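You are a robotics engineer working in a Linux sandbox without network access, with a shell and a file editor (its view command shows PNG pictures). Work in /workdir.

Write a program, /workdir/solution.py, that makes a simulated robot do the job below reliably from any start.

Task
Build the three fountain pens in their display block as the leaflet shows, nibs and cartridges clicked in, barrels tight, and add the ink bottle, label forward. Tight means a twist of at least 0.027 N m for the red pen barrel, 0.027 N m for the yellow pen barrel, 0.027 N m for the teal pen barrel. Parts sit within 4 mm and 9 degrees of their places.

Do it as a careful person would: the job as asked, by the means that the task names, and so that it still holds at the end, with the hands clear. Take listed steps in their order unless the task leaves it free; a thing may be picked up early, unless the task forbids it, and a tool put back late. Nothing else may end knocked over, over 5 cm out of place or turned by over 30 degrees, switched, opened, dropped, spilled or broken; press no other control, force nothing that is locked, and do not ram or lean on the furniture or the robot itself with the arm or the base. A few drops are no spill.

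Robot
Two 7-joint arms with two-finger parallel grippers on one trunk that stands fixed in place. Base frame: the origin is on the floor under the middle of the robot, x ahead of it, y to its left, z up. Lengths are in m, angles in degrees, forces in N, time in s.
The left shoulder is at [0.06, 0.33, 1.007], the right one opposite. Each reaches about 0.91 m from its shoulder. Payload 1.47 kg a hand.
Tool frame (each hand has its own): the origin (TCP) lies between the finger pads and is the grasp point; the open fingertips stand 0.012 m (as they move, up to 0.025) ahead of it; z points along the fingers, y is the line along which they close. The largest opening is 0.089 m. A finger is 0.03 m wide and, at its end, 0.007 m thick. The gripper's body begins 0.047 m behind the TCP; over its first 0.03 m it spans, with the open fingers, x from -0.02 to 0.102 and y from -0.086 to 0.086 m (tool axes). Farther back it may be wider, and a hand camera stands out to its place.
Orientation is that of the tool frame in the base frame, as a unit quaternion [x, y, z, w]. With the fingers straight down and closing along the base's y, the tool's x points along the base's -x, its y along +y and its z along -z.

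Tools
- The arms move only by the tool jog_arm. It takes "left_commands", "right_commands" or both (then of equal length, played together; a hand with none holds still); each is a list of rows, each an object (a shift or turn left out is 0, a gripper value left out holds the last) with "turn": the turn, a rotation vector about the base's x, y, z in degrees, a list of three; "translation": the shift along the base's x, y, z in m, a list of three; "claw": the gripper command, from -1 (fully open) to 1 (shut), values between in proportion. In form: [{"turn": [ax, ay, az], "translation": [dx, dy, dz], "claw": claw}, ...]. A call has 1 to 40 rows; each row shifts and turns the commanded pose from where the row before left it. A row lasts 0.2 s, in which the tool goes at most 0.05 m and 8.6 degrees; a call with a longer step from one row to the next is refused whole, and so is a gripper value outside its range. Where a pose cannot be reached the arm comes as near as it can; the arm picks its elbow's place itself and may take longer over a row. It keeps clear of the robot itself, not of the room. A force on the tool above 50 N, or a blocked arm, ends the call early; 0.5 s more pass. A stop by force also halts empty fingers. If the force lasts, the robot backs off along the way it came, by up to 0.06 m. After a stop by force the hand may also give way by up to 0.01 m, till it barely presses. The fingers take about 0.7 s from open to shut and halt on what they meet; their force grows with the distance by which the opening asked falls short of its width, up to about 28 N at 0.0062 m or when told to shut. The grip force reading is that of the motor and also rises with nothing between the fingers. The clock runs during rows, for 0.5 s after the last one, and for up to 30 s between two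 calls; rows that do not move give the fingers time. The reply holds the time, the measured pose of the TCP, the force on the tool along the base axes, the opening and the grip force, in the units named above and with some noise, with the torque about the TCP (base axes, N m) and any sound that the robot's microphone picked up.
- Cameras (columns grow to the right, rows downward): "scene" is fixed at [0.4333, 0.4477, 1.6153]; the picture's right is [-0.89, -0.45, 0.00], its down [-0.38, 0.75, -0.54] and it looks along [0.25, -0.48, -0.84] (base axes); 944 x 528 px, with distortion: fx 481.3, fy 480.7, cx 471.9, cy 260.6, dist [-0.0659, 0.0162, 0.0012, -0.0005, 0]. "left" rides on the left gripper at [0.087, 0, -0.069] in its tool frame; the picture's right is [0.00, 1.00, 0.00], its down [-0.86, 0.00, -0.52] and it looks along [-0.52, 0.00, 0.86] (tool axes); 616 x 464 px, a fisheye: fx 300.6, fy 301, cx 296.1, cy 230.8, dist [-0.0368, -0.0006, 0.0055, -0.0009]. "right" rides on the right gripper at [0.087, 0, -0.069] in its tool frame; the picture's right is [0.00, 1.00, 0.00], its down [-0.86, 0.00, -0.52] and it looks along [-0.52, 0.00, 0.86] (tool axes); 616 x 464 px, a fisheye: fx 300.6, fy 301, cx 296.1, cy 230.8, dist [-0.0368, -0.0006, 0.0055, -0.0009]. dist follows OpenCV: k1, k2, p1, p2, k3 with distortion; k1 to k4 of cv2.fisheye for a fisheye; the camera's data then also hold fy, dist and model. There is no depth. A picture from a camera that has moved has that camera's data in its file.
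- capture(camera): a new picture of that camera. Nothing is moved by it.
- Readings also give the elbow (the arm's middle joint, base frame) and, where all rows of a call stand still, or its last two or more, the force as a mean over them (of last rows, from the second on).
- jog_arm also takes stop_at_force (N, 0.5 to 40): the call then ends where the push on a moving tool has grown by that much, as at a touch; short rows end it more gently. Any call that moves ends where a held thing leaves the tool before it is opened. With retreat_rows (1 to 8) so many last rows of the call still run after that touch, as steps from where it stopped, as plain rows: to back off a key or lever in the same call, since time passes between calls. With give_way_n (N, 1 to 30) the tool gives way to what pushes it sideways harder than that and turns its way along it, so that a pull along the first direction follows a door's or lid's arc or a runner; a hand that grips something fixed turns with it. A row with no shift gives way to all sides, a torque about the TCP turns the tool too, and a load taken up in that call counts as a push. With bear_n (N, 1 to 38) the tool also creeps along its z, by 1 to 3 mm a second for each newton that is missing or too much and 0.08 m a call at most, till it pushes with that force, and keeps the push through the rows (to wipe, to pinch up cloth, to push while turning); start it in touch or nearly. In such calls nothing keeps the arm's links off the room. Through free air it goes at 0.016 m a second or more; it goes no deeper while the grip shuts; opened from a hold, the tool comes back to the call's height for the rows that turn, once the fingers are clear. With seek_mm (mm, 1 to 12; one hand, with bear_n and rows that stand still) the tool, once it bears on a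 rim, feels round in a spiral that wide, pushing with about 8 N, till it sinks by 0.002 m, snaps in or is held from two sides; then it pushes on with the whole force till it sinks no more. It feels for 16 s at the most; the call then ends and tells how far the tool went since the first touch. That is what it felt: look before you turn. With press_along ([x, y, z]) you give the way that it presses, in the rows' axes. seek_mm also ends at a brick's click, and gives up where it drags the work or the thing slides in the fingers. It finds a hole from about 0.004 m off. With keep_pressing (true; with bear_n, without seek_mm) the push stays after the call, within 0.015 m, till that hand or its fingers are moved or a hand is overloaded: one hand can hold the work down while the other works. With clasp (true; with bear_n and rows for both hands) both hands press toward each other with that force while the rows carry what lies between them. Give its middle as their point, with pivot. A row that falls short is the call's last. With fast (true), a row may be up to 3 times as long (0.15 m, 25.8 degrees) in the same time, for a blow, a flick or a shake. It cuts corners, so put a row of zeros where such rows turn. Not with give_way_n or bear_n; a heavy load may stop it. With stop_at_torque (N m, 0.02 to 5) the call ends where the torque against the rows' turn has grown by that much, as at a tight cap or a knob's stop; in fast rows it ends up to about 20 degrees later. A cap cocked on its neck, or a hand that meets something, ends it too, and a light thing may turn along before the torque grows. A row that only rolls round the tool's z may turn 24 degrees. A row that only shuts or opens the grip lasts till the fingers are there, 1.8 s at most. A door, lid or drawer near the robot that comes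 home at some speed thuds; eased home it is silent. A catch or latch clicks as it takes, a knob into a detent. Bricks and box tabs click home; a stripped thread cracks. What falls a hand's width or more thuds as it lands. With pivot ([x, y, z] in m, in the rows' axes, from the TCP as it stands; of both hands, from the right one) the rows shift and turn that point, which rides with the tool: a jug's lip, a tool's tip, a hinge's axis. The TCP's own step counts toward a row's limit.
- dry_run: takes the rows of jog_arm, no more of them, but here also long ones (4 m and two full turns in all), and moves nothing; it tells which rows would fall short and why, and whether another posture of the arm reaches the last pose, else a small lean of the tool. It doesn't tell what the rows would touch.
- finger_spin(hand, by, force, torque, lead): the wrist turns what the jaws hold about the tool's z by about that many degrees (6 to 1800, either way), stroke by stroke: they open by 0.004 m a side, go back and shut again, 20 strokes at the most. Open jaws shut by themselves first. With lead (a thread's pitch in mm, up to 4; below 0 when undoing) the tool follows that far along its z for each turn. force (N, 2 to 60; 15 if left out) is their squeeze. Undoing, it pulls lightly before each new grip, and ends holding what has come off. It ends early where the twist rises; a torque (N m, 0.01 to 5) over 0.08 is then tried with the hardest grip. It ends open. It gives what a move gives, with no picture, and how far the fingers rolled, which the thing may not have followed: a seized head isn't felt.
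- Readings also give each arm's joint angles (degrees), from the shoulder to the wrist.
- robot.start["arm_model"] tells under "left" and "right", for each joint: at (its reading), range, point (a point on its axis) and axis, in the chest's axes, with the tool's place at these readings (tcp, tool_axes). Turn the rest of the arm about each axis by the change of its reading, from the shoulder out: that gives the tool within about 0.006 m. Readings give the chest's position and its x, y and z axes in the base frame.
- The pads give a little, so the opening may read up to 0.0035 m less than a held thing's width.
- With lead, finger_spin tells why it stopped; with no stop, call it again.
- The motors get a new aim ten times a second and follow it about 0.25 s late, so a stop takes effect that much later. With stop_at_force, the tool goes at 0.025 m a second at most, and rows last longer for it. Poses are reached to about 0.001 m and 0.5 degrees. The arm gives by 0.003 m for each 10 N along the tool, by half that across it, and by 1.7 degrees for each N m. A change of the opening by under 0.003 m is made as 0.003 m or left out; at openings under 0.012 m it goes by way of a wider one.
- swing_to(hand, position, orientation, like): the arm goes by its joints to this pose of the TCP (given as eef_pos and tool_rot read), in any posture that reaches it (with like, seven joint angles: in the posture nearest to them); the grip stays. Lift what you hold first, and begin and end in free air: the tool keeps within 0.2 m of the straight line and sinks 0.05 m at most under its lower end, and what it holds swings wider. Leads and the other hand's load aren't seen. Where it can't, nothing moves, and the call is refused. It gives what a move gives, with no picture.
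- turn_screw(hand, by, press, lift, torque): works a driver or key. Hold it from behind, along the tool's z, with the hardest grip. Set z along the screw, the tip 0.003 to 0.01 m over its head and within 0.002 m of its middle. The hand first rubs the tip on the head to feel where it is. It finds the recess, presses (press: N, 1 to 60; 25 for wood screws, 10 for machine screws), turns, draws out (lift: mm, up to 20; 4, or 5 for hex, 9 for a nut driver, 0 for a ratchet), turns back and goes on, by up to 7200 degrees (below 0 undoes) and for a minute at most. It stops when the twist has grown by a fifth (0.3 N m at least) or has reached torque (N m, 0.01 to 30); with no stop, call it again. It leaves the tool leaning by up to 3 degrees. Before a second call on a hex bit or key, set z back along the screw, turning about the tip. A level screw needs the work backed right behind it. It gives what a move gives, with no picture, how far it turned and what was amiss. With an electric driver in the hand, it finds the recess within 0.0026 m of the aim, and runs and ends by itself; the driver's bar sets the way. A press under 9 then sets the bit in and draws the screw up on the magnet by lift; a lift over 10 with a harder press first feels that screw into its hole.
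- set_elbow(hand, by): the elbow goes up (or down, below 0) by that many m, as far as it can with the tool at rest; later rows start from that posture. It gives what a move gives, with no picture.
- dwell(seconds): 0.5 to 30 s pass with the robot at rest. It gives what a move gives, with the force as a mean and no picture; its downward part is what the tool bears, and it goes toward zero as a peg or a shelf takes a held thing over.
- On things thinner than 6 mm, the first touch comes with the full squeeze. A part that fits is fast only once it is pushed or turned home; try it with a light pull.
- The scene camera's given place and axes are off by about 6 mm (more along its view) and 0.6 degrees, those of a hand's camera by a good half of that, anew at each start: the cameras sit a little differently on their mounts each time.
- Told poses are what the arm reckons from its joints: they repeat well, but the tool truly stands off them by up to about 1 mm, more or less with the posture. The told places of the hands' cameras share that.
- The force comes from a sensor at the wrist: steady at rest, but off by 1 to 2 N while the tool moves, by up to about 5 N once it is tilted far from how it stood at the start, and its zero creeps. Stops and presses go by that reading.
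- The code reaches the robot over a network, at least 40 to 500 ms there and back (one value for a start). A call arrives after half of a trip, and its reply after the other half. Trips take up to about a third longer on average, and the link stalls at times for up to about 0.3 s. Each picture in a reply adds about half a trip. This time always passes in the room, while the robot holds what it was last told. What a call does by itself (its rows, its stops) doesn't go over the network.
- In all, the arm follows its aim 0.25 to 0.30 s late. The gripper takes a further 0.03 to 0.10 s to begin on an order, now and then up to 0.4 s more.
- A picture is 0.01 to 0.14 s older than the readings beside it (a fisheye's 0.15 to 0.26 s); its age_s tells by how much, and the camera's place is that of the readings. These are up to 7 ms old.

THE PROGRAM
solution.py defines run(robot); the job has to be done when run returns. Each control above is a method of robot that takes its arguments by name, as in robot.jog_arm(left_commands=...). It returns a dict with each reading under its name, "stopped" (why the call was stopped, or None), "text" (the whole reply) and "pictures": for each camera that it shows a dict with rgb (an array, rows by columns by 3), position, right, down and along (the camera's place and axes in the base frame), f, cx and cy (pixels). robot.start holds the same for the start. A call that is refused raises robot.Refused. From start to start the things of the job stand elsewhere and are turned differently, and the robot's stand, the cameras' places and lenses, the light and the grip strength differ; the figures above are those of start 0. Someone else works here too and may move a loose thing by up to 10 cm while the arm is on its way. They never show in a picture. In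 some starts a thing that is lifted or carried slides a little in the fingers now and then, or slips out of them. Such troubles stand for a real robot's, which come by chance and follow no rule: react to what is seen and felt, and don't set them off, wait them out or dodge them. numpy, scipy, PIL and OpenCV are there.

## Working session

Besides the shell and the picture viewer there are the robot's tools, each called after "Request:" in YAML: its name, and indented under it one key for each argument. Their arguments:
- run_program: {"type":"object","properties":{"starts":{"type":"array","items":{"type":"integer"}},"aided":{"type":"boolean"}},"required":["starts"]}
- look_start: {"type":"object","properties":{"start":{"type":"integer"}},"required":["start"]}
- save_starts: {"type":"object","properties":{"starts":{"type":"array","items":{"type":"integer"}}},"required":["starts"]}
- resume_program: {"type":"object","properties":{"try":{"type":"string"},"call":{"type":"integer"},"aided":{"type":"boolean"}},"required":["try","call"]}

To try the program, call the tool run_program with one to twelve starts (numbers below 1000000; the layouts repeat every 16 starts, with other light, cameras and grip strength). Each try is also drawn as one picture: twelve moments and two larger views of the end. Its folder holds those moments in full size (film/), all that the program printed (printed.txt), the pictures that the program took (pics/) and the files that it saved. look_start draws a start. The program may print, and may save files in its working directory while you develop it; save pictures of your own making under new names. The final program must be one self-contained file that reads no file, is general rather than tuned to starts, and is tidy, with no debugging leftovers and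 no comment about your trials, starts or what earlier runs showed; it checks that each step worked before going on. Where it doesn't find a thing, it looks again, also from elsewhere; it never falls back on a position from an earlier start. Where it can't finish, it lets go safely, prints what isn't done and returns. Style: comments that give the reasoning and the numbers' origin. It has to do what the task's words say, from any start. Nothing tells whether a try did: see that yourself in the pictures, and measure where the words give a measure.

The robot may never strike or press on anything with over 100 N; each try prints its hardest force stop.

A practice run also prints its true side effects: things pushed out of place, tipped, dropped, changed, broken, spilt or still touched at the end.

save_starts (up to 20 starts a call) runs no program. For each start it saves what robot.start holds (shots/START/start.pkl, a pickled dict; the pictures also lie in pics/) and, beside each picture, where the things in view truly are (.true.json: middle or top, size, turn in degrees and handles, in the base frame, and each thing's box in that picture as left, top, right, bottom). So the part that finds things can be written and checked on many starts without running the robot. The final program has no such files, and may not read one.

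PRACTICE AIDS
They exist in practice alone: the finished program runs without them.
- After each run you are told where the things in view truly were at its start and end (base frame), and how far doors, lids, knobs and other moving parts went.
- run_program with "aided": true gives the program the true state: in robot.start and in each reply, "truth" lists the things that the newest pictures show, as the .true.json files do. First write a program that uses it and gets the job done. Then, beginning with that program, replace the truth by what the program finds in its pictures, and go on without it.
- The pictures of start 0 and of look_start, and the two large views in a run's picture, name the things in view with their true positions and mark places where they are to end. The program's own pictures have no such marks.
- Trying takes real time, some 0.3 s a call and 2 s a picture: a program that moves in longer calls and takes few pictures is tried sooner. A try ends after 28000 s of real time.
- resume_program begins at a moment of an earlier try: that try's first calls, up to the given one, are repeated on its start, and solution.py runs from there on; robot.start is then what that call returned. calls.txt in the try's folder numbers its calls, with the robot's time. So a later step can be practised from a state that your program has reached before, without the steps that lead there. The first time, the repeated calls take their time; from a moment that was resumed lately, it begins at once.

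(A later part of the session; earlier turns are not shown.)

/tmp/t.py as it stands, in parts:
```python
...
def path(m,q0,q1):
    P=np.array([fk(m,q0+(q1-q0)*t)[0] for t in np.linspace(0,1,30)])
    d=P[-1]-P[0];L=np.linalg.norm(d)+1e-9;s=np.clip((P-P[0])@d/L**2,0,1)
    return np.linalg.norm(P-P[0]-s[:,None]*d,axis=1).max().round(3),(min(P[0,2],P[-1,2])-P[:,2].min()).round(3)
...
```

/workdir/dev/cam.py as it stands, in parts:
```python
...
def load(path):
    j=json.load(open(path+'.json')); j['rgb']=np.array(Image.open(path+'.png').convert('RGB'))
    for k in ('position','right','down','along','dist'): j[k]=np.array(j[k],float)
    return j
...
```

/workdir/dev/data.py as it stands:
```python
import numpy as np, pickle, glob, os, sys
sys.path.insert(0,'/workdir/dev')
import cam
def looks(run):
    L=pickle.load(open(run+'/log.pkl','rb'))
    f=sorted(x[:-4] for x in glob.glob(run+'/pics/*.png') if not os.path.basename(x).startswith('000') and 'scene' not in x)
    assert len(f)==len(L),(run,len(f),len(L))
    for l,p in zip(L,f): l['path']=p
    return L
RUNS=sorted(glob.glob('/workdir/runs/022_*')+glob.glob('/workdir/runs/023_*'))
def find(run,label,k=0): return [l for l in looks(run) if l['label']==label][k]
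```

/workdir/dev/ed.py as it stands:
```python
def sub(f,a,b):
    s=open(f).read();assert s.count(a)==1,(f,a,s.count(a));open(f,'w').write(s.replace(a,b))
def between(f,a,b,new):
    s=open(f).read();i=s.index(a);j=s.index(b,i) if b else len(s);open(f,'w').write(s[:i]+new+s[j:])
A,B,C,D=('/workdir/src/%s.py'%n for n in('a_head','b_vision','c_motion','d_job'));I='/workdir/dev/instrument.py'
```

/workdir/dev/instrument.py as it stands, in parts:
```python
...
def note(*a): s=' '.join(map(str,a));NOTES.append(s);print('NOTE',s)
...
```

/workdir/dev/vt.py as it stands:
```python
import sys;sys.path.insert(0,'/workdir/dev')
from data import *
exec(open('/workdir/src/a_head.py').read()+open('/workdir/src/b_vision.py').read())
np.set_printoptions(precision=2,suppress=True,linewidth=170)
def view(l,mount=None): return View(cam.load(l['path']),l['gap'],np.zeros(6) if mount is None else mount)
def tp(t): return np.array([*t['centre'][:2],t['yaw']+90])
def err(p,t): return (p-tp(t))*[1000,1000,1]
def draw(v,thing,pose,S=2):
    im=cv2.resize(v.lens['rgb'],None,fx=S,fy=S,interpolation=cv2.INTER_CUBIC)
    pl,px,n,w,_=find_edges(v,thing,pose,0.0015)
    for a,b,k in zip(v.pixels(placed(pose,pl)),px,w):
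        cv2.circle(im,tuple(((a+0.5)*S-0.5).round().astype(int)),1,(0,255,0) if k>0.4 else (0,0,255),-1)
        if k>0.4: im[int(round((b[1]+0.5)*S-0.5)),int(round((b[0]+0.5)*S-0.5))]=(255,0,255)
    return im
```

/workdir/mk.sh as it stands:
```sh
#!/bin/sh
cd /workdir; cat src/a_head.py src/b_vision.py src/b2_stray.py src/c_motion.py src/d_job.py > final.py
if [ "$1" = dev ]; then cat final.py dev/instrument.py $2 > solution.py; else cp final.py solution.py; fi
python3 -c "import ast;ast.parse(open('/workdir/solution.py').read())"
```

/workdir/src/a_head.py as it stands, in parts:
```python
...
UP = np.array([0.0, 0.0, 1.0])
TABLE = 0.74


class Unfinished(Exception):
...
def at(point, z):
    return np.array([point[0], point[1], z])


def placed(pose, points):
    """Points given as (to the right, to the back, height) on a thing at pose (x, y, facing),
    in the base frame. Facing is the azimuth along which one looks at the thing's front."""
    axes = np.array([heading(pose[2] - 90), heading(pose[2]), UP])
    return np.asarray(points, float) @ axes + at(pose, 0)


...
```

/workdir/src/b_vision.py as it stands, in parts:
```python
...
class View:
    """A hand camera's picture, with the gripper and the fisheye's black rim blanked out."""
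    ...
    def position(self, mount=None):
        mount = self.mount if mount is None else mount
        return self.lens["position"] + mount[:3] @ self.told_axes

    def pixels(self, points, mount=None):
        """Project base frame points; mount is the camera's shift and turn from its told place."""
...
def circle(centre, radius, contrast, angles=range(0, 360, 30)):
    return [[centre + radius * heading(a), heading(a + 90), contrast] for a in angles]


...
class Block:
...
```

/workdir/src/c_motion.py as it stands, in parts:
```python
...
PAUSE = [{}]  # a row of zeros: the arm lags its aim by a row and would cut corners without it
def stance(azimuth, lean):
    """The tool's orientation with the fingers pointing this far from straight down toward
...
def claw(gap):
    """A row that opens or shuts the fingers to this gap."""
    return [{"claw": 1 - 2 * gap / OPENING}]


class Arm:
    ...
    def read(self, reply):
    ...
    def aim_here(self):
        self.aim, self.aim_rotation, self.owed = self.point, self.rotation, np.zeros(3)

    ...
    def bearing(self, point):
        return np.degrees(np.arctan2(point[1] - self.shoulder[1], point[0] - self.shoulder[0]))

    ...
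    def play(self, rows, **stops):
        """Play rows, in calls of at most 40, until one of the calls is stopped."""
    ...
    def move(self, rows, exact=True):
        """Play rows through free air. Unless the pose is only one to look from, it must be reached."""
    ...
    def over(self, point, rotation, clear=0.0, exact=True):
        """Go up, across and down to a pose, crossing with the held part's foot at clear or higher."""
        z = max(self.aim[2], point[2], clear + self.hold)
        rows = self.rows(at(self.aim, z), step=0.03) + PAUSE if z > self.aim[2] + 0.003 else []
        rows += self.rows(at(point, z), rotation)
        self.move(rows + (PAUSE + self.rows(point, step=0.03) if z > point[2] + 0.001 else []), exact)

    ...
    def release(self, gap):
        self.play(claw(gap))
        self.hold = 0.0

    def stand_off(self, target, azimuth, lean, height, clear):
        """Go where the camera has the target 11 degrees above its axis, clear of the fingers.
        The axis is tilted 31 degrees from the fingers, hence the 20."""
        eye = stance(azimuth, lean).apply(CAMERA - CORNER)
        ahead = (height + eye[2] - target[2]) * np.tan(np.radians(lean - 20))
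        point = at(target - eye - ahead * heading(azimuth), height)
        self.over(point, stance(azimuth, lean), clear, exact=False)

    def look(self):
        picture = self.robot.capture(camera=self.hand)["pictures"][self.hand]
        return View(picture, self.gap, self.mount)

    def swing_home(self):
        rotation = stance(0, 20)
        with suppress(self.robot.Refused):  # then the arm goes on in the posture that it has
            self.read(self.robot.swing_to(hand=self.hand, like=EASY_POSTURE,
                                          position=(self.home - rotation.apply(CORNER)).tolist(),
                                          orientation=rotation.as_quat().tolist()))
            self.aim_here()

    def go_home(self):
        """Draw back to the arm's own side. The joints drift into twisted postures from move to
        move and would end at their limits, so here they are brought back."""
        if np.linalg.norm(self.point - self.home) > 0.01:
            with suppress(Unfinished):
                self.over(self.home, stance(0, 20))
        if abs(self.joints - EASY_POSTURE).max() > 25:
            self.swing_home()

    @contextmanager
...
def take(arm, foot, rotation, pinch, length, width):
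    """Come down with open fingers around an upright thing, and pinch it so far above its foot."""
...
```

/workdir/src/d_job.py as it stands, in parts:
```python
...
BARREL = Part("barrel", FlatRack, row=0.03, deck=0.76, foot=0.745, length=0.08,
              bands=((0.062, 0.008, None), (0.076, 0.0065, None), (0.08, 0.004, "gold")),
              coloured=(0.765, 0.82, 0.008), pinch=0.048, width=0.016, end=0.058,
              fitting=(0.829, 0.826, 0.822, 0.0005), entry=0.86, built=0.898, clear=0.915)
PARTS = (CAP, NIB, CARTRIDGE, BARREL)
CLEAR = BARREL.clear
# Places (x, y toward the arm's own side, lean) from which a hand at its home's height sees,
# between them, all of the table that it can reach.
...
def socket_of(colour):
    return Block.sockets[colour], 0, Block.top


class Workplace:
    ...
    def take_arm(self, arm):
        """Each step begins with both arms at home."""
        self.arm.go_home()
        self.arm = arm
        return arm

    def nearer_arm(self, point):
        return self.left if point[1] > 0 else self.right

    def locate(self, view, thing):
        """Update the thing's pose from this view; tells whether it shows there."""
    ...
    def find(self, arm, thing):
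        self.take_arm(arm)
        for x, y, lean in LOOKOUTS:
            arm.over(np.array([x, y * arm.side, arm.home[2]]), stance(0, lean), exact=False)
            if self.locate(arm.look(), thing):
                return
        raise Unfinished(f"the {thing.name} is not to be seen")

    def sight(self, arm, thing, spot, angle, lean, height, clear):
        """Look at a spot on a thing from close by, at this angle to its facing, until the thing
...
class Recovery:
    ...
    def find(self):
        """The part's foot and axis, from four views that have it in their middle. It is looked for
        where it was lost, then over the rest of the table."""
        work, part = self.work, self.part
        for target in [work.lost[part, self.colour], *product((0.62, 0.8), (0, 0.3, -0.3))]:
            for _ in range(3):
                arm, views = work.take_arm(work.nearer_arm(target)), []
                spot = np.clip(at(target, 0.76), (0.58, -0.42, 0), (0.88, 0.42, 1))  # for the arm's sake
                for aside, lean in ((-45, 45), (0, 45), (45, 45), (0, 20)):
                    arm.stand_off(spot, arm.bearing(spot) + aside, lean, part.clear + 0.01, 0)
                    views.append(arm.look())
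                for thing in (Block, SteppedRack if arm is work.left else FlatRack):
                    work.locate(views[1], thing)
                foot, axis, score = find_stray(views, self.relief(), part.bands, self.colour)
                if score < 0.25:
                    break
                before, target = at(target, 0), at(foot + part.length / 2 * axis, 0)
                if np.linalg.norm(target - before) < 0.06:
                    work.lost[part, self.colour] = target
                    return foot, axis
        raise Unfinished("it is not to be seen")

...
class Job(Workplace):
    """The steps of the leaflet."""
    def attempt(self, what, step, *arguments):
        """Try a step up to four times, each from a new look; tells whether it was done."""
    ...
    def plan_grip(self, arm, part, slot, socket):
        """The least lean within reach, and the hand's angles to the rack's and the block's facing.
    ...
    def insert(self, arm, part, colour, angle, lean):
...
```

```bash
cd /workdir; sed -n '190,204p' runs/040_start0/log.txt | cut -c1-250; cat dev/mont.py; python3 - <<'E'
import sys;sys.path.insert(0,'dev')
from vt import *
L=looks('runs/040_start0')
ims=[]
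for i in (43,44,45,46,47,49):
    l=L[i];v=view(l,l['mount']);p=v.pixels(np.array([0.777,0.037,0.785])).astype(int)
    im=np.pad(v.lens['rgb'],((60,60),(60,60),(0,0)))[p[1]:p[1]+120,p[0]:p[0]+120]
    ims.append(cv2.resize(im,None,fx=3.5,fy=3.5,interpolation=cv2.INTER_CUBIC))
cv2.imwrite('/tmp/a.png',np.vstack([np.hstack(ims[:3]),np.hstack(ims[3:])])[...,::-1])
E
```

```text
part/_rrun/stand_up/stand_in/peck/_play2 l 284.7 p [0.7717 0.0431 0.8126] foot 0.7775 e [0.1 0.3 0.5] F [-0.2, 0.7, 1.9] M [0.06, 0.23, -0.06] g 0.0168 28.2 q [ 28  55 -10  98  -4 -39  11]  
_rrun/stand_up/stand_in/peck/feel/_play2 l 286.2 p [0.7719 0.0427 0.8057] foot 0.7707 e [ 0.3 -0.1 13.7] F [0.0, 0.3, 2.4] M [0.06, 0.18, -0.02] g 0.0168 28.0 q [ 28  56 -10  98  -4 -40  10] STOP 
part/_rrun/stand_up/stand_in/peck/_play2 l 287.5 p [0.7696 0.0404 0.812 ] foot 0.7769 e [-0.2  0.2 -0.1] F [-0.2, 0.8, 1.9] M [0.05, 0.24, -0.08] g 0.0168 28.0 q [ 29  55 -10  98  -4 -39  10]  
_rrun/stand_up/stand_in/peck/feel/_play2 l 288.9 p [0.77   0.0401 0.8055] foot 0.7704 e [ 0.4 -0.1 13.4] F [0.3, 0.5, 2.4] M [0.06, 0.22, -0.06] g 0.0168 27.9 q [ 29  56 -10  98  -3 -40  10] STOP 
part/_rrun/stand_up/stand_in/peck/_play2 l 290.2 p [0.7702 0.0433 0.8119] foot 0.7768 e [ 0.  -0.3 -0.2] F [-0.2, 0.5, 1.7] M [0.06, 0.22, -0.05] g 0.0168 28.0 q [ 28  55 -10  99  -4 -39  10]  
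_rrun/stand_up/stand_in/peck/feel/_play2 l 291.6 p [0.7706 0.0427 0.8059] foot 0.7709 e [ 0.5 -0.8 13.9] F [0.3, 0.4, 2.0] M [0.04, 0.15, -0.05] g 0.0168 28.4 q [ 28  56  -9  98  -4 -40  10] STOP 
part/_rrun/stand_up/stand_in/peck/_play2 l 292.9 p [0.7723 0.0407 0.8121] foot 0.7770 e [-0.6 -0.6  0. ] F [0.1, 0.8, 1.7] M [0.03, 0.24, -0.11] g 0.0168 27.7 q [ 28  55  -9  98  -4 -39  10]  
_rrun/stand_up/stand_in/peck/feel/_play2 l 294.6 p [0.7734 0.0398 0.8006] foot 0.7656 e [ 0.6 -1.4  8.6] F [0.0, -0.6, 1.1] M [-0.04, 0.18, -0.1] g 0.0168 27.8 q [ 28  57  -9  96  -4 -40  10] STOP 
t/_rrun/stand_up/stand_in/release/_play2 l 295.7 p [0.7728 0.0412 0.8017] foot 0.7667 e [0.  0.  1.6] F [-0.1, 0.4, 2.4] M [0.09, 0.29, -0.04] g 0.0227 0.0 q [ 28  57  -9  97  -4 -40  10]  
_part/_rrun/find/take_arm/go_home/_play2 l 299.9 p [0.555  0.3004 0.9965] foot 0.9965 e [-0.   0.4  1.5] F [0.2, 0.0, 0.3] M [-0.01, 0.03, 0.01] g 0.0227 0.0 q [ 10 -10  -6 125  -3  45   6]  
add_part/_rrun/find/stand_off/_play2 l 303.8 p [0.7308 0.1404 0.8411] foot 0.8411 e [ 0.  -0.1  1.1] F [0.9, 1.4, 0.6] M [-0.07, 0.12, -0.14] g 0.0227 0.0 q [   3   38    5   90   58   43 -102]  
add_part/_rrun/find/stand_off/_play2 l 306.6 p [0.6732 0.0818 0.8406] foot 0.8406 e [0.4 0.1 0.3] F [-0.1, 0.8, 1.4] M [-0.04, 0.12, -0.07] g 0.0227 0.0 q [  26   31    5  101  112   -8 -108]  
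add_part/_rrun/find/stand_off/_play2 l 310.2 p [ 0.6735 -0.0005  0.8404] foot 0.8404 e [ 0.   0.3 -0. ] F [-0.7, -0.8, 1.3] M [0.02, 0.05, 0.06] g 0.0227 0.0 q [ 89  76 -76  91  48  38  40]  
add_part/_rrun/find/stand_off/_play2 l 312.6 p [0.7138 0.0651 0.8405] foot 0.8405 e [ 0.3 -0.2  0.1] F [0.1, 0.4, 0.3] M [-0.04, 0.02, -0.01] g 0.0227 0.1 q [ 57  52 -51  81  52  48 -27]  
  SEARCH Block [ 0.7745  0.0104 -3.6639] 0.99
import sys
from PIL import Image, ImageDraw
def mont(files,out,cols=2,scale=1.0,crop=None):
    ims=[Image.open(f).convert('RGB') for f in files]
    if crop: ims=[i.crop(crop) for i in ims]
    ims=[i.resize((int(i.width*scale),int(i.height*scale)),Image.LANCZOS) for i in ims]
    w=max(i.width for i in ims);h=max(i.height for i in ims)
    M=Image.new('RGB',(w*cols,h*((len(ims)+cols-1)//cols)))
    for k,i in enumerate(ims):
        ImageDraw.Draw(i).text((3,3),files[k].split('/')[-1],fill=(255,255,0))
        M.paste(i,((k%cols)*w,(k//cols)*h))
    M.save(out)
if __name__=='__main__':
    out=sys.argv[1];cols=int(sys.argv[2]);scale=float(sys.argv[3]);crop=None if sys.argv[4]=='-' else tuple(map(int,sys.argv[4].split(',')))
    mont(sys.argv[5:],out,cols,scale,crop)
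```

View /tmp/a.png

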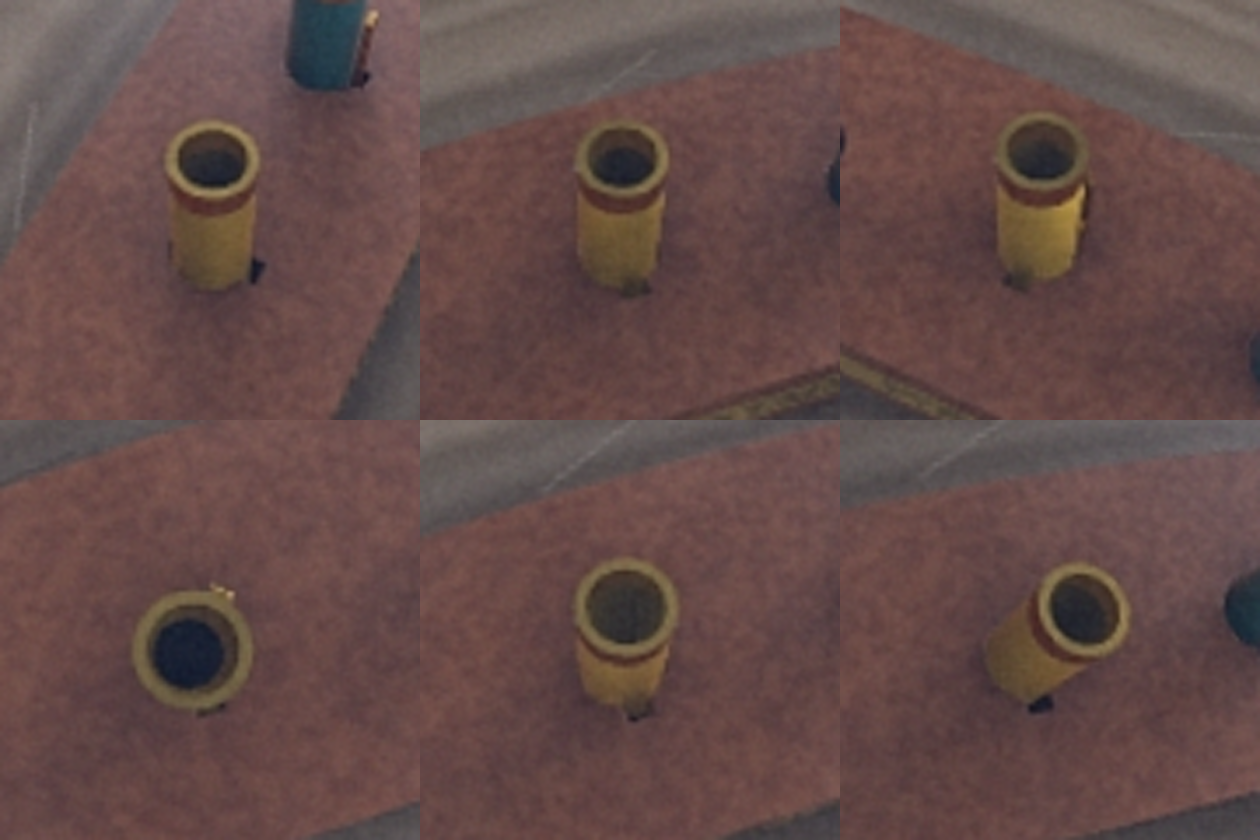

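```bash
cd /workdir; ls runs | tr '\n' ' '; echo; for d in runs/0[23]*; do if [ -f $d/log.txt ] && ! grep -q "NOTE DROP" $d/log.txt; then grep -H -i "left the tool\|slipped" $d/log.txt | grep -v NOTE | cut -c1-210 | head -2; fi; done
```

```text
002_start0 003_start12 004_start12 005_start12 006_start12 007_start12 008_start12 009_start12 010_start12 011_start12 012_start12 013_start1 014_start1 015_start1 015_start5 016_start1 017_start1 018_start1 019_start1 020_start1 021_start1 022_start14 022_start2 022_start3 022_start6 023_start10 023_start11 023_start13 023_start15 023_start16 023_start21 023_start22 023_start28 023_start4 023_start7 023_start8 023_start9 024_start32 024_start37 024_start38 025_start32 025_start37 025_start38 025_start42 026_start42 027_start42 028_start38 029_start42 030_start42 031_start42 032_start49 032_start51 032_start52 032_start54 032_start55 032_start56 032_start57 032_start58 032_start59 032_start60 032_start61 032_start63 033_start56 034_start55 035_start55 036_start56 037_start49 037_start55 037_start56 037_start64 037_start65 037_start66 037_start67 037_start68 037_start69 037_start70 038_start0 039_start67 039_start70 040_start0 040_start1 040_start2 040_start3 
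runs/032_start49/log.txt:add_part/insert/sight/stand_off r 483.7 p [0.6989 0.0369 0.903 ] foot 0.8757 e [ 1.1 -0.8 38.7] F [0.0, 0.5, 0.1] M [-0.07, -0.03, -0.01] g 0.0 22.6 q [  2  41  37  85 -40  32  24] STOP
runs/032_start49/log.txt:red cartridge: stopped in row 4 (right hand): the held thing left the tool; the commanded pose is now the measured one
runs/032_start56/log.txt:add_bottle/go_home r 661.3 p [ 0.5526 -0.0857  0.9942] foot 0.9680 e [ -2.4 214.3  -0.8] F [-0.4, -0.1, -0.5] M [0.04, -0.07, -0.06] g 0.0 23.0 q [ -34   47   95   94  121  -57 -158] ST
runs/032_start56/log.txt:ink bottle: it slipped from the fingers
runs/037_start67/log.txt:add_part/insert/seat_cap/peck l 182.7 p [0.7279 0.0321 0.8228] foot 0.7765 e [ 0.3  0.3 -0.5] F [-0.6, 0.1, -0.6] M [-0.04, -0.12, 0.0] g 0.0 22.6 q [30 42 -7 89 10 20 -7] STOP ['stoppe
runs/037_start67/log.txt:yellow cap: stopped in row 3 (left hand): the held thing left the tool; the commanded pose is now the measured one
runs/037_start69/log.txt:add_part/insert/sight/stand_off r 310.6 p [ 0.7167 -0.0361  0.9028] foot 0.8746 e [ -2.6 -32.6  37.6] F [0.2, 0.2, -0.1] M [-0.02, 0.03, 0.0] g 0.0 21.6 q [ 42  34 -21  92  22  26 -14] 
runs/037_start69/log.txt:yellow cartridge: stopped in row 13 (right hand): the held thing left the tool; the commanded pose is now the measured one
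runs/037_start70/log.txt:add_part/insert/seat_cap/peck l 363.6 p [0.7765 0.006  0.8308] foot 0.7774 e [-0.3  2.   0. ] F [-0.7, -0.2, -0.5] M [0.02, -0.13, 0.03] g 0.0 23.2 q [ 19  53   8  68 -10  30   6] STOP 
runs/037_start70/log.txt:yellow cap: stopped in row 3 (left hand): the held thing left the tool; the commanded pose is now the measured one
```

```bash
cd /workdir; grep -n -A28 "def add_part\|def insert\|def check_cap" src_v1/d_job.py | cut -c1-170 | sed -n 1,90p
```

```text
153:    def add_part(self, part, colour):
154-        arm = self.arm_for(part.rack)
155-        slot, socket = self.slots[part, colour], (Block.sockets[colour], 0, Block.top)
156-        pick, place, lean = self.plan_grip(arm, part, slot, socket)
157-        if arm.gap > 0.032:
158-            arm.release(0.03)  # narrow enough to pass between neighbours 0.06 m apart
159-        self.sight(arm, part.rack, slot, pick, lean, 0.85, part.clear)
160-        pose = self.poses[part.rack]
161-        self.pick(arm, at(placed(pose, slot), part.pinch), stance(pose[2] + pick, lean),
162-                  part.top, part.foot, part.width)
163-        try:
164-            arm.move(arm.rows(arm.aim + 0.03 * UP, step=0.012))
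165-            self.insert(arm, part, colour, socket, place, lean)
166-        except Unfinished:
167-            if arm.hold and arm.gap > 0.004:
168-                self.put_back(arm, part, slot, pick, lean)
169-            raise
170-        arm.release(0.03)
171-        arm.move(arm.rows(at(arm.aim, part.clear), step=0.03))
172-
173:    def insert(self, arm, part, colour, socket, angle, lean):
174-        hover = part.entry + 0.008 + arm.hold
175-        view = self.sight(arm, Block, socket, angle, lean, max(hover, 0.85), part.clear)
176-        if abs(arm.gap - part.width) > 0.003:
177-            raise Unfinished("it slipped from the fingers")
178-        azimuth, aim = self.poses[Block][2] + angle, placed(self.poses[Block], socket)
179-        if part is BARREL:
180-            aim = aim - self.barrel_offset(arm, view, colour, azimuth)
181-        arm.over(at(aim, hover), stance(azimuth, lean))
182-        # The heights are the foot's: on the rim, between rim and seat, and on the seat.
183-        if part is CAP:
184-            done = seat_cap(arm, aim, azimuth, lean)
185-        elif part is NIB:
186-            done = peck(arm, aim, 0.812, 0.796, 0.788, play=0.001)
187-        elif part is CARTRIDGE:
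188-            done = peck(arm, aim, 0.829, 0.8268, 0.8245, play=0.001)
189-        else:
190-            done = peck(arm, aim, 0.829, 0.826, 0.822, play=0.0005)
191-        if not done:
192-            raise Unfinished("it does not go in")
193-        if part in (NIB, CARTRIDGE) and not click(arm, azimuth):
194-            arm.release(0.03)  # drawn out again, it would bring the pen along
195-            raise Unfinished("it does not click")
196-
197-    @staticmethod
198-    def barrel_offset(arm, view, colour, azimuth):
199-        """Where the held barrel's foot is from the corner; it has only 0.5 mm of play on the nib."""
200-        rim = Arc(arm.foot, 0.008, PEN_TINTS[colour], range(15, 166, 10))
201-        whole = View(view.lens, arm.gap, arm.mount, masked=False)
```

```bash
cd /workdir; python3 - <<'E'
import sys;sys.path.insert(0,'dev')
from vt import *
ims=[]
for r in ('runs/040_start0','runs/040_start1','runs/040_start2','runs/040_start3','runs/037_start64','runs/037_start66'):
    L=looks(r);row=[]
    for c in ('red','yellow','teal'):
        best=None
        for l in L:
            t=l['truth'].get(c+' pen cap')
            if not t or abs(t['centre'][2]-0.781)>0.002 or t['tilt']>3 or 'barrel' in l['step'] or 'bottle' in l['step'] or 'last' in l['step'] or 'cartr' in l['step']: continue
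            v=view(l,l['mount']);d=np.array(t['centre'])-v.position();p=v.pixels(np.array(t['centre'])+[0,0,0.008])
            if not(60<p[0]<556 and 40<p[1]<235):continue
            s=np.hypot(*d[:2])/np.linalg.norm(d)**2
            if best is None or s>best[0]: best=(s,v,p.astype(int),np.degrees(np.arctan2(np.hypot(*d[:2]),-d[2])))
        if best is None: row.append(np.zeros((240,210,3),np.uint8));continue
        s,v,p,a=best
        im=np.pad(v.lens['rgb'],((40,40),(35,35),(0,0)))[p[1]:p[1]+80,p[0]:p[0]+70]
        im=cv2.resize(im,None,fx=3,fy=3,interpolation=cv2.INTER_CUBIC);cv2.putText(im,'%d'%a,(3,15),0,0.5,(255,255,255));row.append(im)
    ims.append(np.hstack(row))
cv2.imwrite('/tmp/a.png',np.vstack([np.hstack(ims[i:i+2]) for i in (0,2,4)])[...,::-1])
E
```

```text
(no output)
```

View /tmp/a.png

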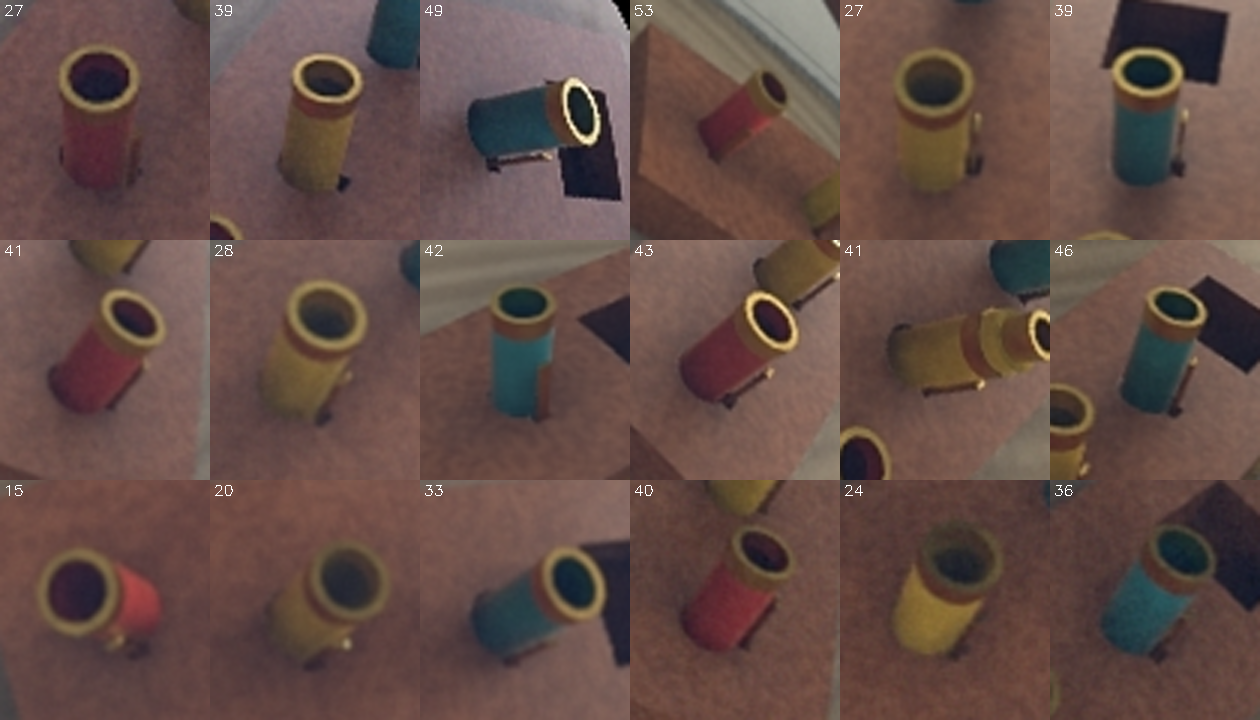

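```bash
cd /workdir; sed -n '74,87p' runs/040_start2/log.txt | cut -c1-420; echo; sed -n '90,104p' runs/040_start0/log.txt | cut -c1-330; cat dev/ik.py | head -50
```

```text
  LOC 21 Bottle True [  0.5804  -0.2281 -48.2526] err [ -0.6   1.9 -91.3]
add_part/_rrun/find/stand_off/_play2 r 93.8 p [0.5981 0.011  0.8406] foot 0.8406 e [-0.4  0.5  0.6] F [-0.4, 0.1, 0.4] M [0.01, -0.02, 0.04] g 0.0888 0.0 q [ 26  30  20 104 -74  50 114]  
add_part/_rrun/find/stand_off/_play2 r 96.6 p [ 0.6027 -0.0715  0.8397] foot 0.8397 e [-0.   0.4 -0.5] F [0.0, 0.0, -0.1] M [-0.04, -0.04, 0.05] g 0.0888 0.0 q [   1   23   19  114 -130    0  120]  
add_part/_rrun/find/stand_off/_play2 r 99.4 p [ 0.6646 -0.1268  0.8401] foot 0.8401 e [0.6 0.4 0.1] F [0.2, 0.2, -0.4] M [-0.04, -0.03, 0.07] g 0.0888 0.0 q [ -11   59   25   59 -153  -51   94]  
add_part/_rrun/find/stand_off/_play2 r 102.3 p [ 0.6421 -0.0539  0.8397] foot 0.8397 e [-0.3 -0.8 -0.3] F [-0.2, -0.3, 0.1] M [0.04, -0.05, 0.04] g 0.0888 0.1 q [  32   66  -31   33 -148  -66  170]  
  SEARCH Block [ 0.6907 -0.001  21.4019] 1.0
  LOC 25 Block True [ 0.6907 -0.001  21.4019] err [1.7 0.  0.4]
  SEARCH FlatRack [  0.7577  -0.2892 -24.1845] 0.72
  LOC 25 FlatRack True [  0.7577  -0.2892 -24.1845] err [ 1.7 -0.2 -0.2]
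NOTE   saw t cap 0.40 [ 0.817 -0.255  0.789] az -7 tilt 5 err [ 119. -225.    8.] T -68.0 0
_part/_rrun/find/take_arm/go_home/_play2 r 105.8 p [ 0.6418 -0.0544  0.8655] foot 0.8655 e [  86.8  245.6 -129.5] F [0.0, -0.3, 0.1] M [0.02, -0.02, 0.05] g 0.0888 0.1 q [  31   68  -36   26 -145  -70  171]  ['right hand out of reach, approached as far as the arm can: row 2 (row 2: the arm is stretched; short by 0.025 m and 0.0 degrees)']
_part/_rrun/find/take_arm/go_home/_play2 r 107.0 p [ 0.6418 -0.0546  0.8654] foot 0.8654 e [  86.8  245.4 -129.6] F [0.0, -0.3, 0.0] M [0.02, -0.02, 0.05] g 0.0888 0.0 q [  31   68  -36   26 -145  -70  171]  
NOTE UNFINISHED teal cap add_part the right hand fell short
add_part/_rrun/find/stand_off/_play2 r 115.7 p [ 0.7335 -0.1865  0.8392] foot 0.8392 e [-0.4  0.5 -0.8] F [0.2, -0.3, 0.3] M [0.06, 0.04, 0.03] g 0.0888 0.1 q [ 20  37   2  92 -62  45 105]  

  LOC 21 Bottle True [ 0.578  -0.1651 30.8207] err [-0.   4.9 -1.2]
add_part/_rrun/find/stand_off/_play2 l 126.8 p [0.6611 0.1703 0.8403] foot 0.8403 e [-0.1  0.6  0.3] F [0.9, 1.3, 0.9] M [-0.03, 0.12, -0.15] g 0.03 0.1 q [   4   26    1  108   66   43 -112]  
add_part/_rrun/find/stand_off/_play2 l 129.0 p [0.6036 0.1104 0.8402] foot 0.8402 e [ 0.1 -0.4  0.1] F [-0.6, 0.0, 1.5] M [0.05, 0.08, 0.02] g 0.03 0.1 q [  37   20  -10  114  148   -2 -142]  
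add_part/_rrun/find/stand_off/_play2 l 131.2 p [0.6042 0.028  0.8407] foot 0.8407 e [-0.  -0.2  0.6] F [-1.1, -1.1, 2.0] M [0.02, 0.05, 0.06] g 0.03 0.0 q [ 66  58 -37  65 164 -48 -99]  
add_part/_rrun/find/stand_off/_play2 l 133.8 p [0.644  0.0951 0.8404] foot 0.8404 e [-0.1  0.7  0.1] F [0.0, 0.1, 1.3] M [0.01, 0.04, 0.0] g 0.03 0.0 q [  11   57   30   50  149  -59 -166]  
  SEARCH Block [ 0.7749  0.0102 -3.8954] 0.94
  LOC 25 Block True [ 0.7749  0.0102 -3.8954] err [-0.1  2.2  0.1]
  SEARCH SteppedRack [  0.682    0.2779 -14.132 ] 0.51
  LOC 25 SteppedRack True [  0.682    0.2779 -14.132 ] err [-3.  -5.1 -0.1]
NOTE   saw y cap 0.85 [0.736 0.177 0.75 ] az 43 tilt 91 err [-0.  2.  2.] T 133.0 90
_part/_rrun/find/take_arm/go_home/_play2 l 137.6 p [0.6421 0.0946 0.9176] foot 0.9176 e [  87.1 -205.4  -77.4] F [-0.2, -0.1, 0.8] M [0.03, 0.0, 0.01] g 0.03 0.0 q [  10   65   64   33  118  -79 -163]  ['left hand out of reach, approached as far as the arm can: row 4 (row 4: the arm is stretched; short by 0.026 m and 0.0 degrees
_part/_rrun/find/take_arm/go_home/_play2 l 138.6 p [0.6421 0.0945 0.9178] foot 0.9178 e [  87.1 -205.5  -77.2] F [-0.3, -0.1, 0.7] M [0.03, -0.01, 0.01] g 0.03 0.1 q [  10   65   64   33  118  -79 -163]  
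NOTE UNFINISHED yellow cap add_part the left hand fell short
add_part/_rrun/find/stand_off/_play2 l 146.5 p [0.6787 0.2682 0.8411] foot 0.8411 e [ 0.5 -0.3  1.1] F [0.2, 1.1, 1.2] M [0.01, 0.08, -0.08] g 0.03 0.1 q [  -1   26   -4  108   68   44 -113]  
add_part/_rrun/find/stand_off/_play2 l 148.7 p [0.6302 0.2    0.8411] foot 0.8411 e [-0.4 -1.1  0.8] F [-0.3, -0.1, 1.5] M [0.03, 0.1, 0.01] g 0.03 0.0 q [  30   20  -12  115  146   -2 -138]  
import sys; sys.path.insert(0,'dev')
from kin import *
from lib import ori
from scipy.optimize import least_squares
def ik(m,p,R,like,w=1e-3):
    def f(q):
        P,M,_,_=fk(m,q); return np.r_[(P-p)*100,Rot.from_matrix(M@R.as_matrix().T).as_rotvec()*10,w*(q-like)]
    return least_squares(f,np.array(like,float)).x
def path(m,q0,q1):
    P=np.array([fk(m,q0+(q1-q0)*t)[0] for t in np.linspace(0,1,30)])
    d=P[-1]-P[0];L=np.linalg.norm(d)+1e-9;s=np.clip((P-P[0])@d/L**2,0,1)
    return np.linalg.norm(P-P[0]-s[:,None]*d,axis=1).max().round(3),(min(P[0,2],P[-1,2])-P[:,2].min()).round(3)
if __name__=='__main__':
  for h,sg in (('left',1),('right',-1)):
    m=d['arm_model'][h]
    for p,R in (([0.6,sg*0.25,0.95],ori(-sg*10,45)),([0.56,sg*0.28,1.02],ori(-sg*5,20))):
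        q=ik(m,np.array(p),R,[10,10,0,90,0,45,0]);print(h,q.round(1))
        print([path(m,np.array(pickle.load(open(f'shots/{s}/start.pkl','rb'))[h+'_joint angles']),q) for s in range(16)].__repr__().replace('np.float64',''))
```

```bash
cd /workdir; cat > dev/sv.py <<'E'
import sys;sys.path.insert(0,'/workdir/dev')
from data import *
exec(''.join(open('/workdir/src/%s.py'%n).read() for n in('a_head','b_vision','b2_stray','c_motion','d_job')))
np.set_printoptions(precision=3,suppress=True,linewidth=170)
TN={'cap':'pen cap','nib':'nib unit','cartridge':'ink cartridge','barrel':'pen barrel'}
PN={p.name:p for p in PARTS}
def view(l): return View(cam.load(l['path']),l['gap'],l['mount'].copy())
def cases(pattern):
    for r in sorted(glob.glob('/workdir/runs/'+pattern)):
        if not os.path.exists(r+'/log.pkl'): continue
        L=looks(r)
        for i,l in enumerate(L):
            if 'stray' in l: yield r.split('/')[-1],i,L[i-3:i+1],l['stray']
def truth(ls,s): return ls[-1]['truth'].get(s['colour']+' '+TN[s['part']])
def crops(ls,s,res=None,half=50,S=3):
    t=truth(ls,s);f,a,_=res or s['result'];row=[]
    for l in ls:
        v=view(l);p=v.pixels(np.array(t['centre'])).astype(int);p=np.clip(p,0,[615,463])
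        im=np.pad(v.lens['rgb'],((half,half),(half,half),(0,0)))[p[1]:p[1]+2*half,p[0]:p[0]+2*half]
        im=cv2.resize(im,None,fx=S,fy=S,interpolation=cv2.INTER_CUBIC)
        for k,q in enumerate(v.pixels(np.array([f,f+a*PN[s['part']].length]))):
            cv2.circle(im,tuple(((q-p+half+0.5)*S).astype(int)),2,[(0,0,255),(0,255,0)][k],-1)
        row.append(im)
    return np.hstack(row)
E
python3 - <<'E'
exec(open('/workdir/dev/sv.py').read())
C=[c for c in cases('040_start1') if c[3]['part']=='barrel']
cv2.imwrite('/tmp/a.png',np.vstack([crops(C[k][2],C[k][3],half=60,S=2.6) for k in (0,1,2,12)])[...,::-1])
E
```

```text
(no output)
```

View /tmp/a.png

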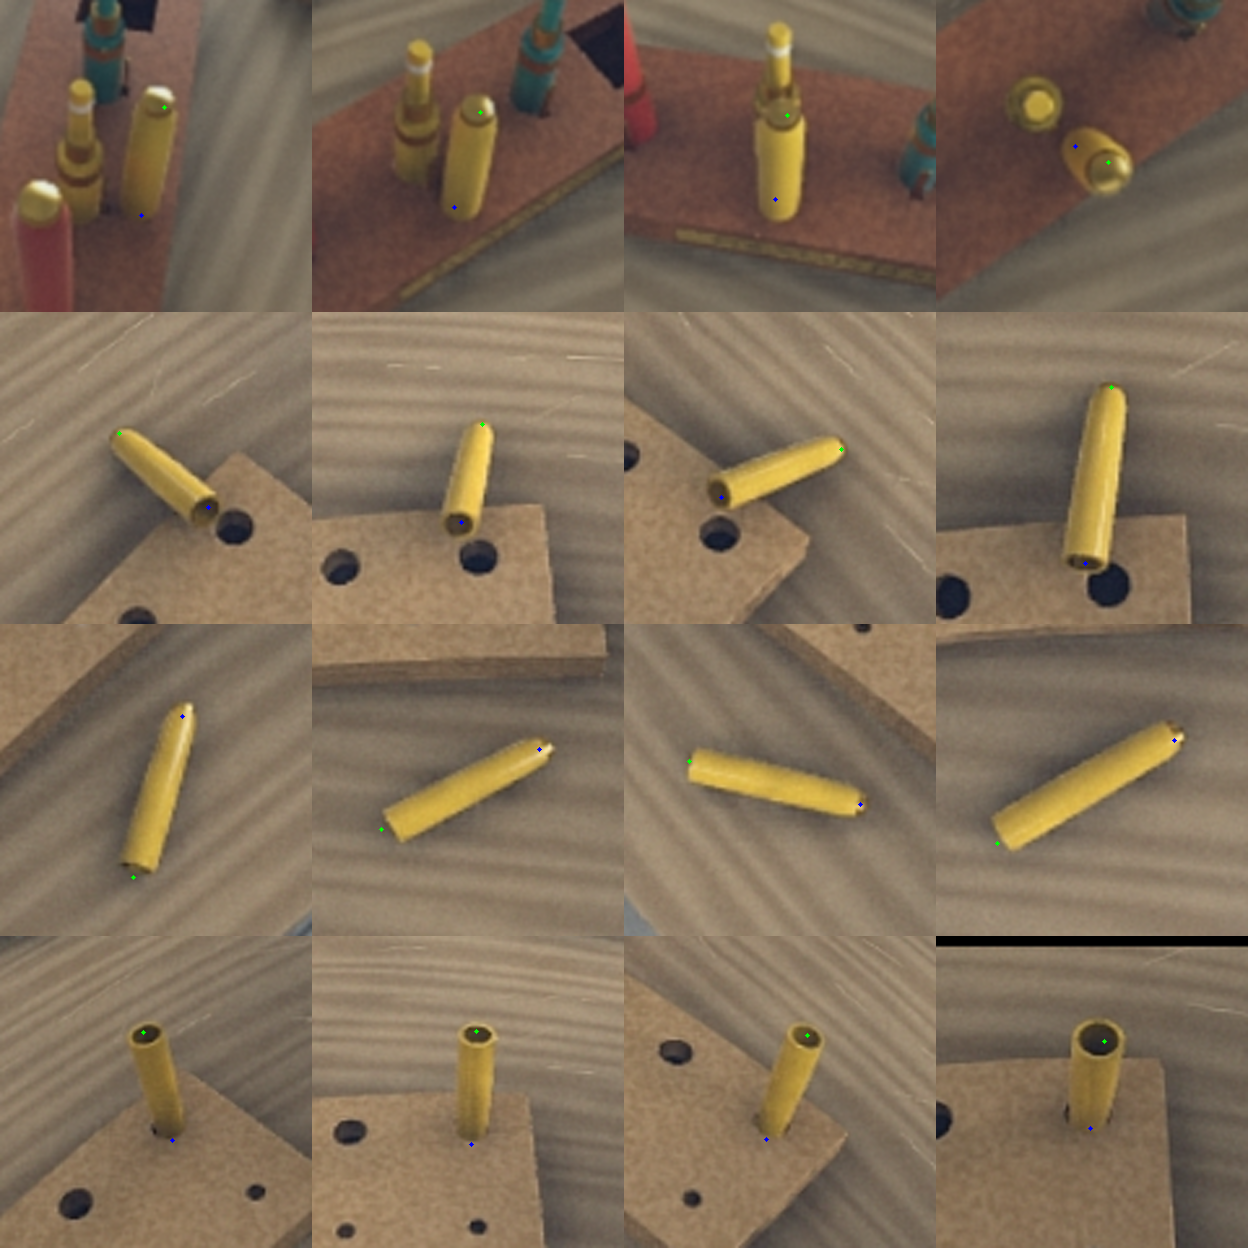

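```bash
cd /workdir; python3 - <<'E'
exec(open('/workdir/dev/sv.py').read())
C=list(cases('040_start[01]'))
pick=[next(c for c in C if c[3]['part']=='cap' and c[1]>38),next(c for c in C if c[3]['part']=='cartridge'),[c for c in C if c[3]['part']=='nib'][1],[c for c in C if c[3]['part']=='cap' and c[3]['colour']=='red'][0]]
cv2.imwrite('/tmp/a.png',np.vstack([crops(c[2],c[3],half=h,S=312/2/h) for c,h in zip(pick,(52,39,39,39))])[...,::-1])
E
```

```text
(no output)
```

View /tmp/a.png

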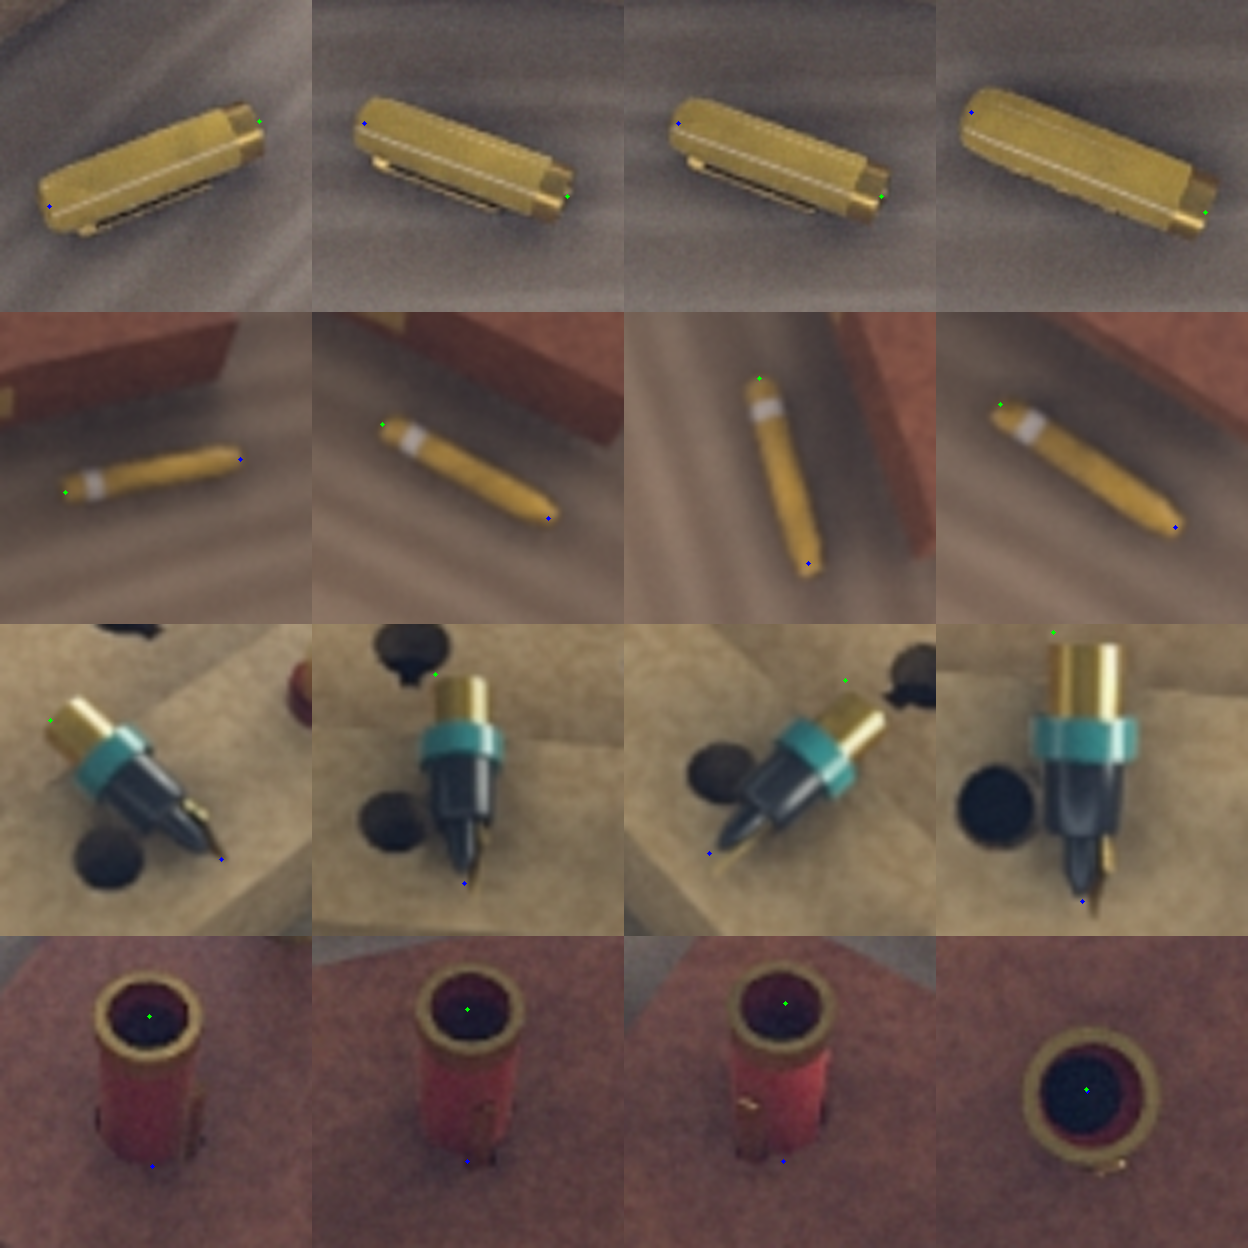

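```bash
cd /workdir; cp -r src src_v2; python3 - <<'E'
exec(open('/workdir/dev/sv.py').read())
C=[c for c in cases('040_start1') if c[3]['part']=='barrel']
for k in (1,2): print(truth(C[k][2],C[k][3]))
E
cat > /tmp/e.py <<'E'
import sys;sys.path.insert(0,'/workdir/dev')
from ed import *
sub(A,'TABLE = 0.74\n','TABLE = 0.74\nCLEAR = 0.915  # a height above the finished pens\n')
sub(D,'CLEAR = BARREL.clear\n','')
sub(D,'built=0.898, clear=0.915)','built=0.898, clear=CLEAR)')
sub(C,'''            with suppress(Unfinished):
                self.over(self.home, stance(0, 20))
''','''            with suppress(Unfinished):
                # Far out the arm cannot rise much, so the rest of the height is gained on the way.
                rise = self.rows(at(self.aim, max(self.aim[2], CLEAR + self.hold)), step=0.03)
                self.move(rise + PAUSE + self.rows(self.home, stance(0, 20)))
''')
sub(D,'''                arm, views = work.take_arm(work.nearer_arm(target)), []
''','''                arm, views = work.nearer_arm(target), []
''')
sub(D,'''                    arm.stand_off(spot, arm.bearing(spot) + aside, lean, part.clear + 0.01, 0)
''','''                    work.take_arm(arm)  # straight from one view to the next the wrist would turn over
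                    arm.stand_off(spot, arm.bearing(spot) + aside, lean, part.clear + 0.01, 0)
''')
E
python3 /tmp/e.py
cat > dev/x3.py <<'E'


# ---- drop every part somewhere on its way and look at it (data for the finder)
import zlib
SHOW=0
def _run(robot):
    rng=np.random.default_rng(zlib.crc32(robot.start['pictures']['left']['rgb'].tobytes()))
    job=Job(robot)
    for arm in (job.left,job.right): arm.swing_home()
    for rack in (SteppedRack,FlatRack): job.attempt(rack.name,job.survey,rack)
    job.attempt('b',job.find,job.right,Bottle)
    gone=set()
    def drop(part,colour):
        arm,slot=job.take_arm(job.owners[part.rack]),job.slots[part,colour]
        pick,place,lean=job.plan_grip(arm,part,slot,socket_of(colour))
        arm.release(0.03);job.sight(arm,part.rack,slot,pick,lean,0.85,part.clear);pose=job.poses[part.rack]
        take(arm,at(placed(pose,slot),part.foot),stance(pose[2]+pick,lean),part.pinch,part.length,part.width)
        arm.move(arm.rows(arm.aim+0.03*UP,step=0.012));gone.add((part,colour))
        rows=[];mv=arm.move;arm.move=lambda r,exact=True:rows.extend(r)
        hover=part.entry+0.008+arm.hold;aim=placed(job.poses[Block],socket_of(colour));az=job.poses[Block][2]+place
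        arm.stand_off(aim,az,lean,max(hover,0.85),part.clear);rows+=PAUSE;arm.over(at(aim,hover),stance(az,lean));del arm.move
        n=rng.integers(1,len(rows)-1);rows=[dict(r) for r in rows[:n+2]];rows[n].update(claw(max(0.013,arm.gap+0.005))[0])
        arm.play(rows);arm.aim_here();arm.hold=0;p=arm.point;arm.release(0.03);arm.go_home()
        for a,thing in ((job.left,SteppedRack),(job.right,FlatRack)):
            if a is job.nearer_arm(p): job.find(a,thing)
        t=TR[colour+' '+TN[part.name]];target=np.array(t['centre'])+rng.normal(0,0.015,3)
        arm=job.nearer_arm(target);spot=np.clip(at(target,0.76),(0.58,-0.42,0),(0.88,0.42,1))
        for aside,lean in ((-45,45),(0,45),(45,45),(0,20)):
            job.take_arm(arm);arm.stand_off(spot,arm.bearing(spot)+aside,lean,part.clear+0.01,0);v=arm.look()
            if aside==0 and lean==45:
                for thing in (Block,SteppedRack if arm is job.left else FlatRack): job.locate(v,thing)
        LOG[-1]['stray']=dict(part=part.name,colour=colour,poses={k.__name__:v.copy() for k,v in job.poses.items()},added=[],gone=[(a.name,c) for a,c in gone],slots={(a.name,c):v for (a,c),v in job.slots.items()},result=None,lost=p)
        note('LANDED',colour,part.name,p.round(3),TR[colour+' '+TN[part.name]]['centre'],TR[colour+' '+TN[part.name]]['tilt'])
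    for part in PARTS:
        for colour in Block.sockets:
            STEP[0]=colour+' '+part.name
            try: drop(part,colour)
            except Unfinished:
                job.arm.aim_here();job.arm.release(0.04);job.arm.go_home()
    job.arm.go_home();print('end')
E
./mk.sh dev dev/x3.py
```

```text
{'name': 'yellow pen barrel', 'centre': [0.774, -0.306, 0.76], 'size': [0.016, 0.016, 0.08], 'yaw': -100.0, 'tilt': 114, 'foot_top_z': [0.735, 0.785]}
{'name': 'yellow pen barrel', 'centre': [0.584, -0.29, 0.748], 'size': [0.016, 0.016, 0.08], 'yaw': -147.0, 'tilt': 90, 'foot_top_z': [0.738, 0.758]}
```

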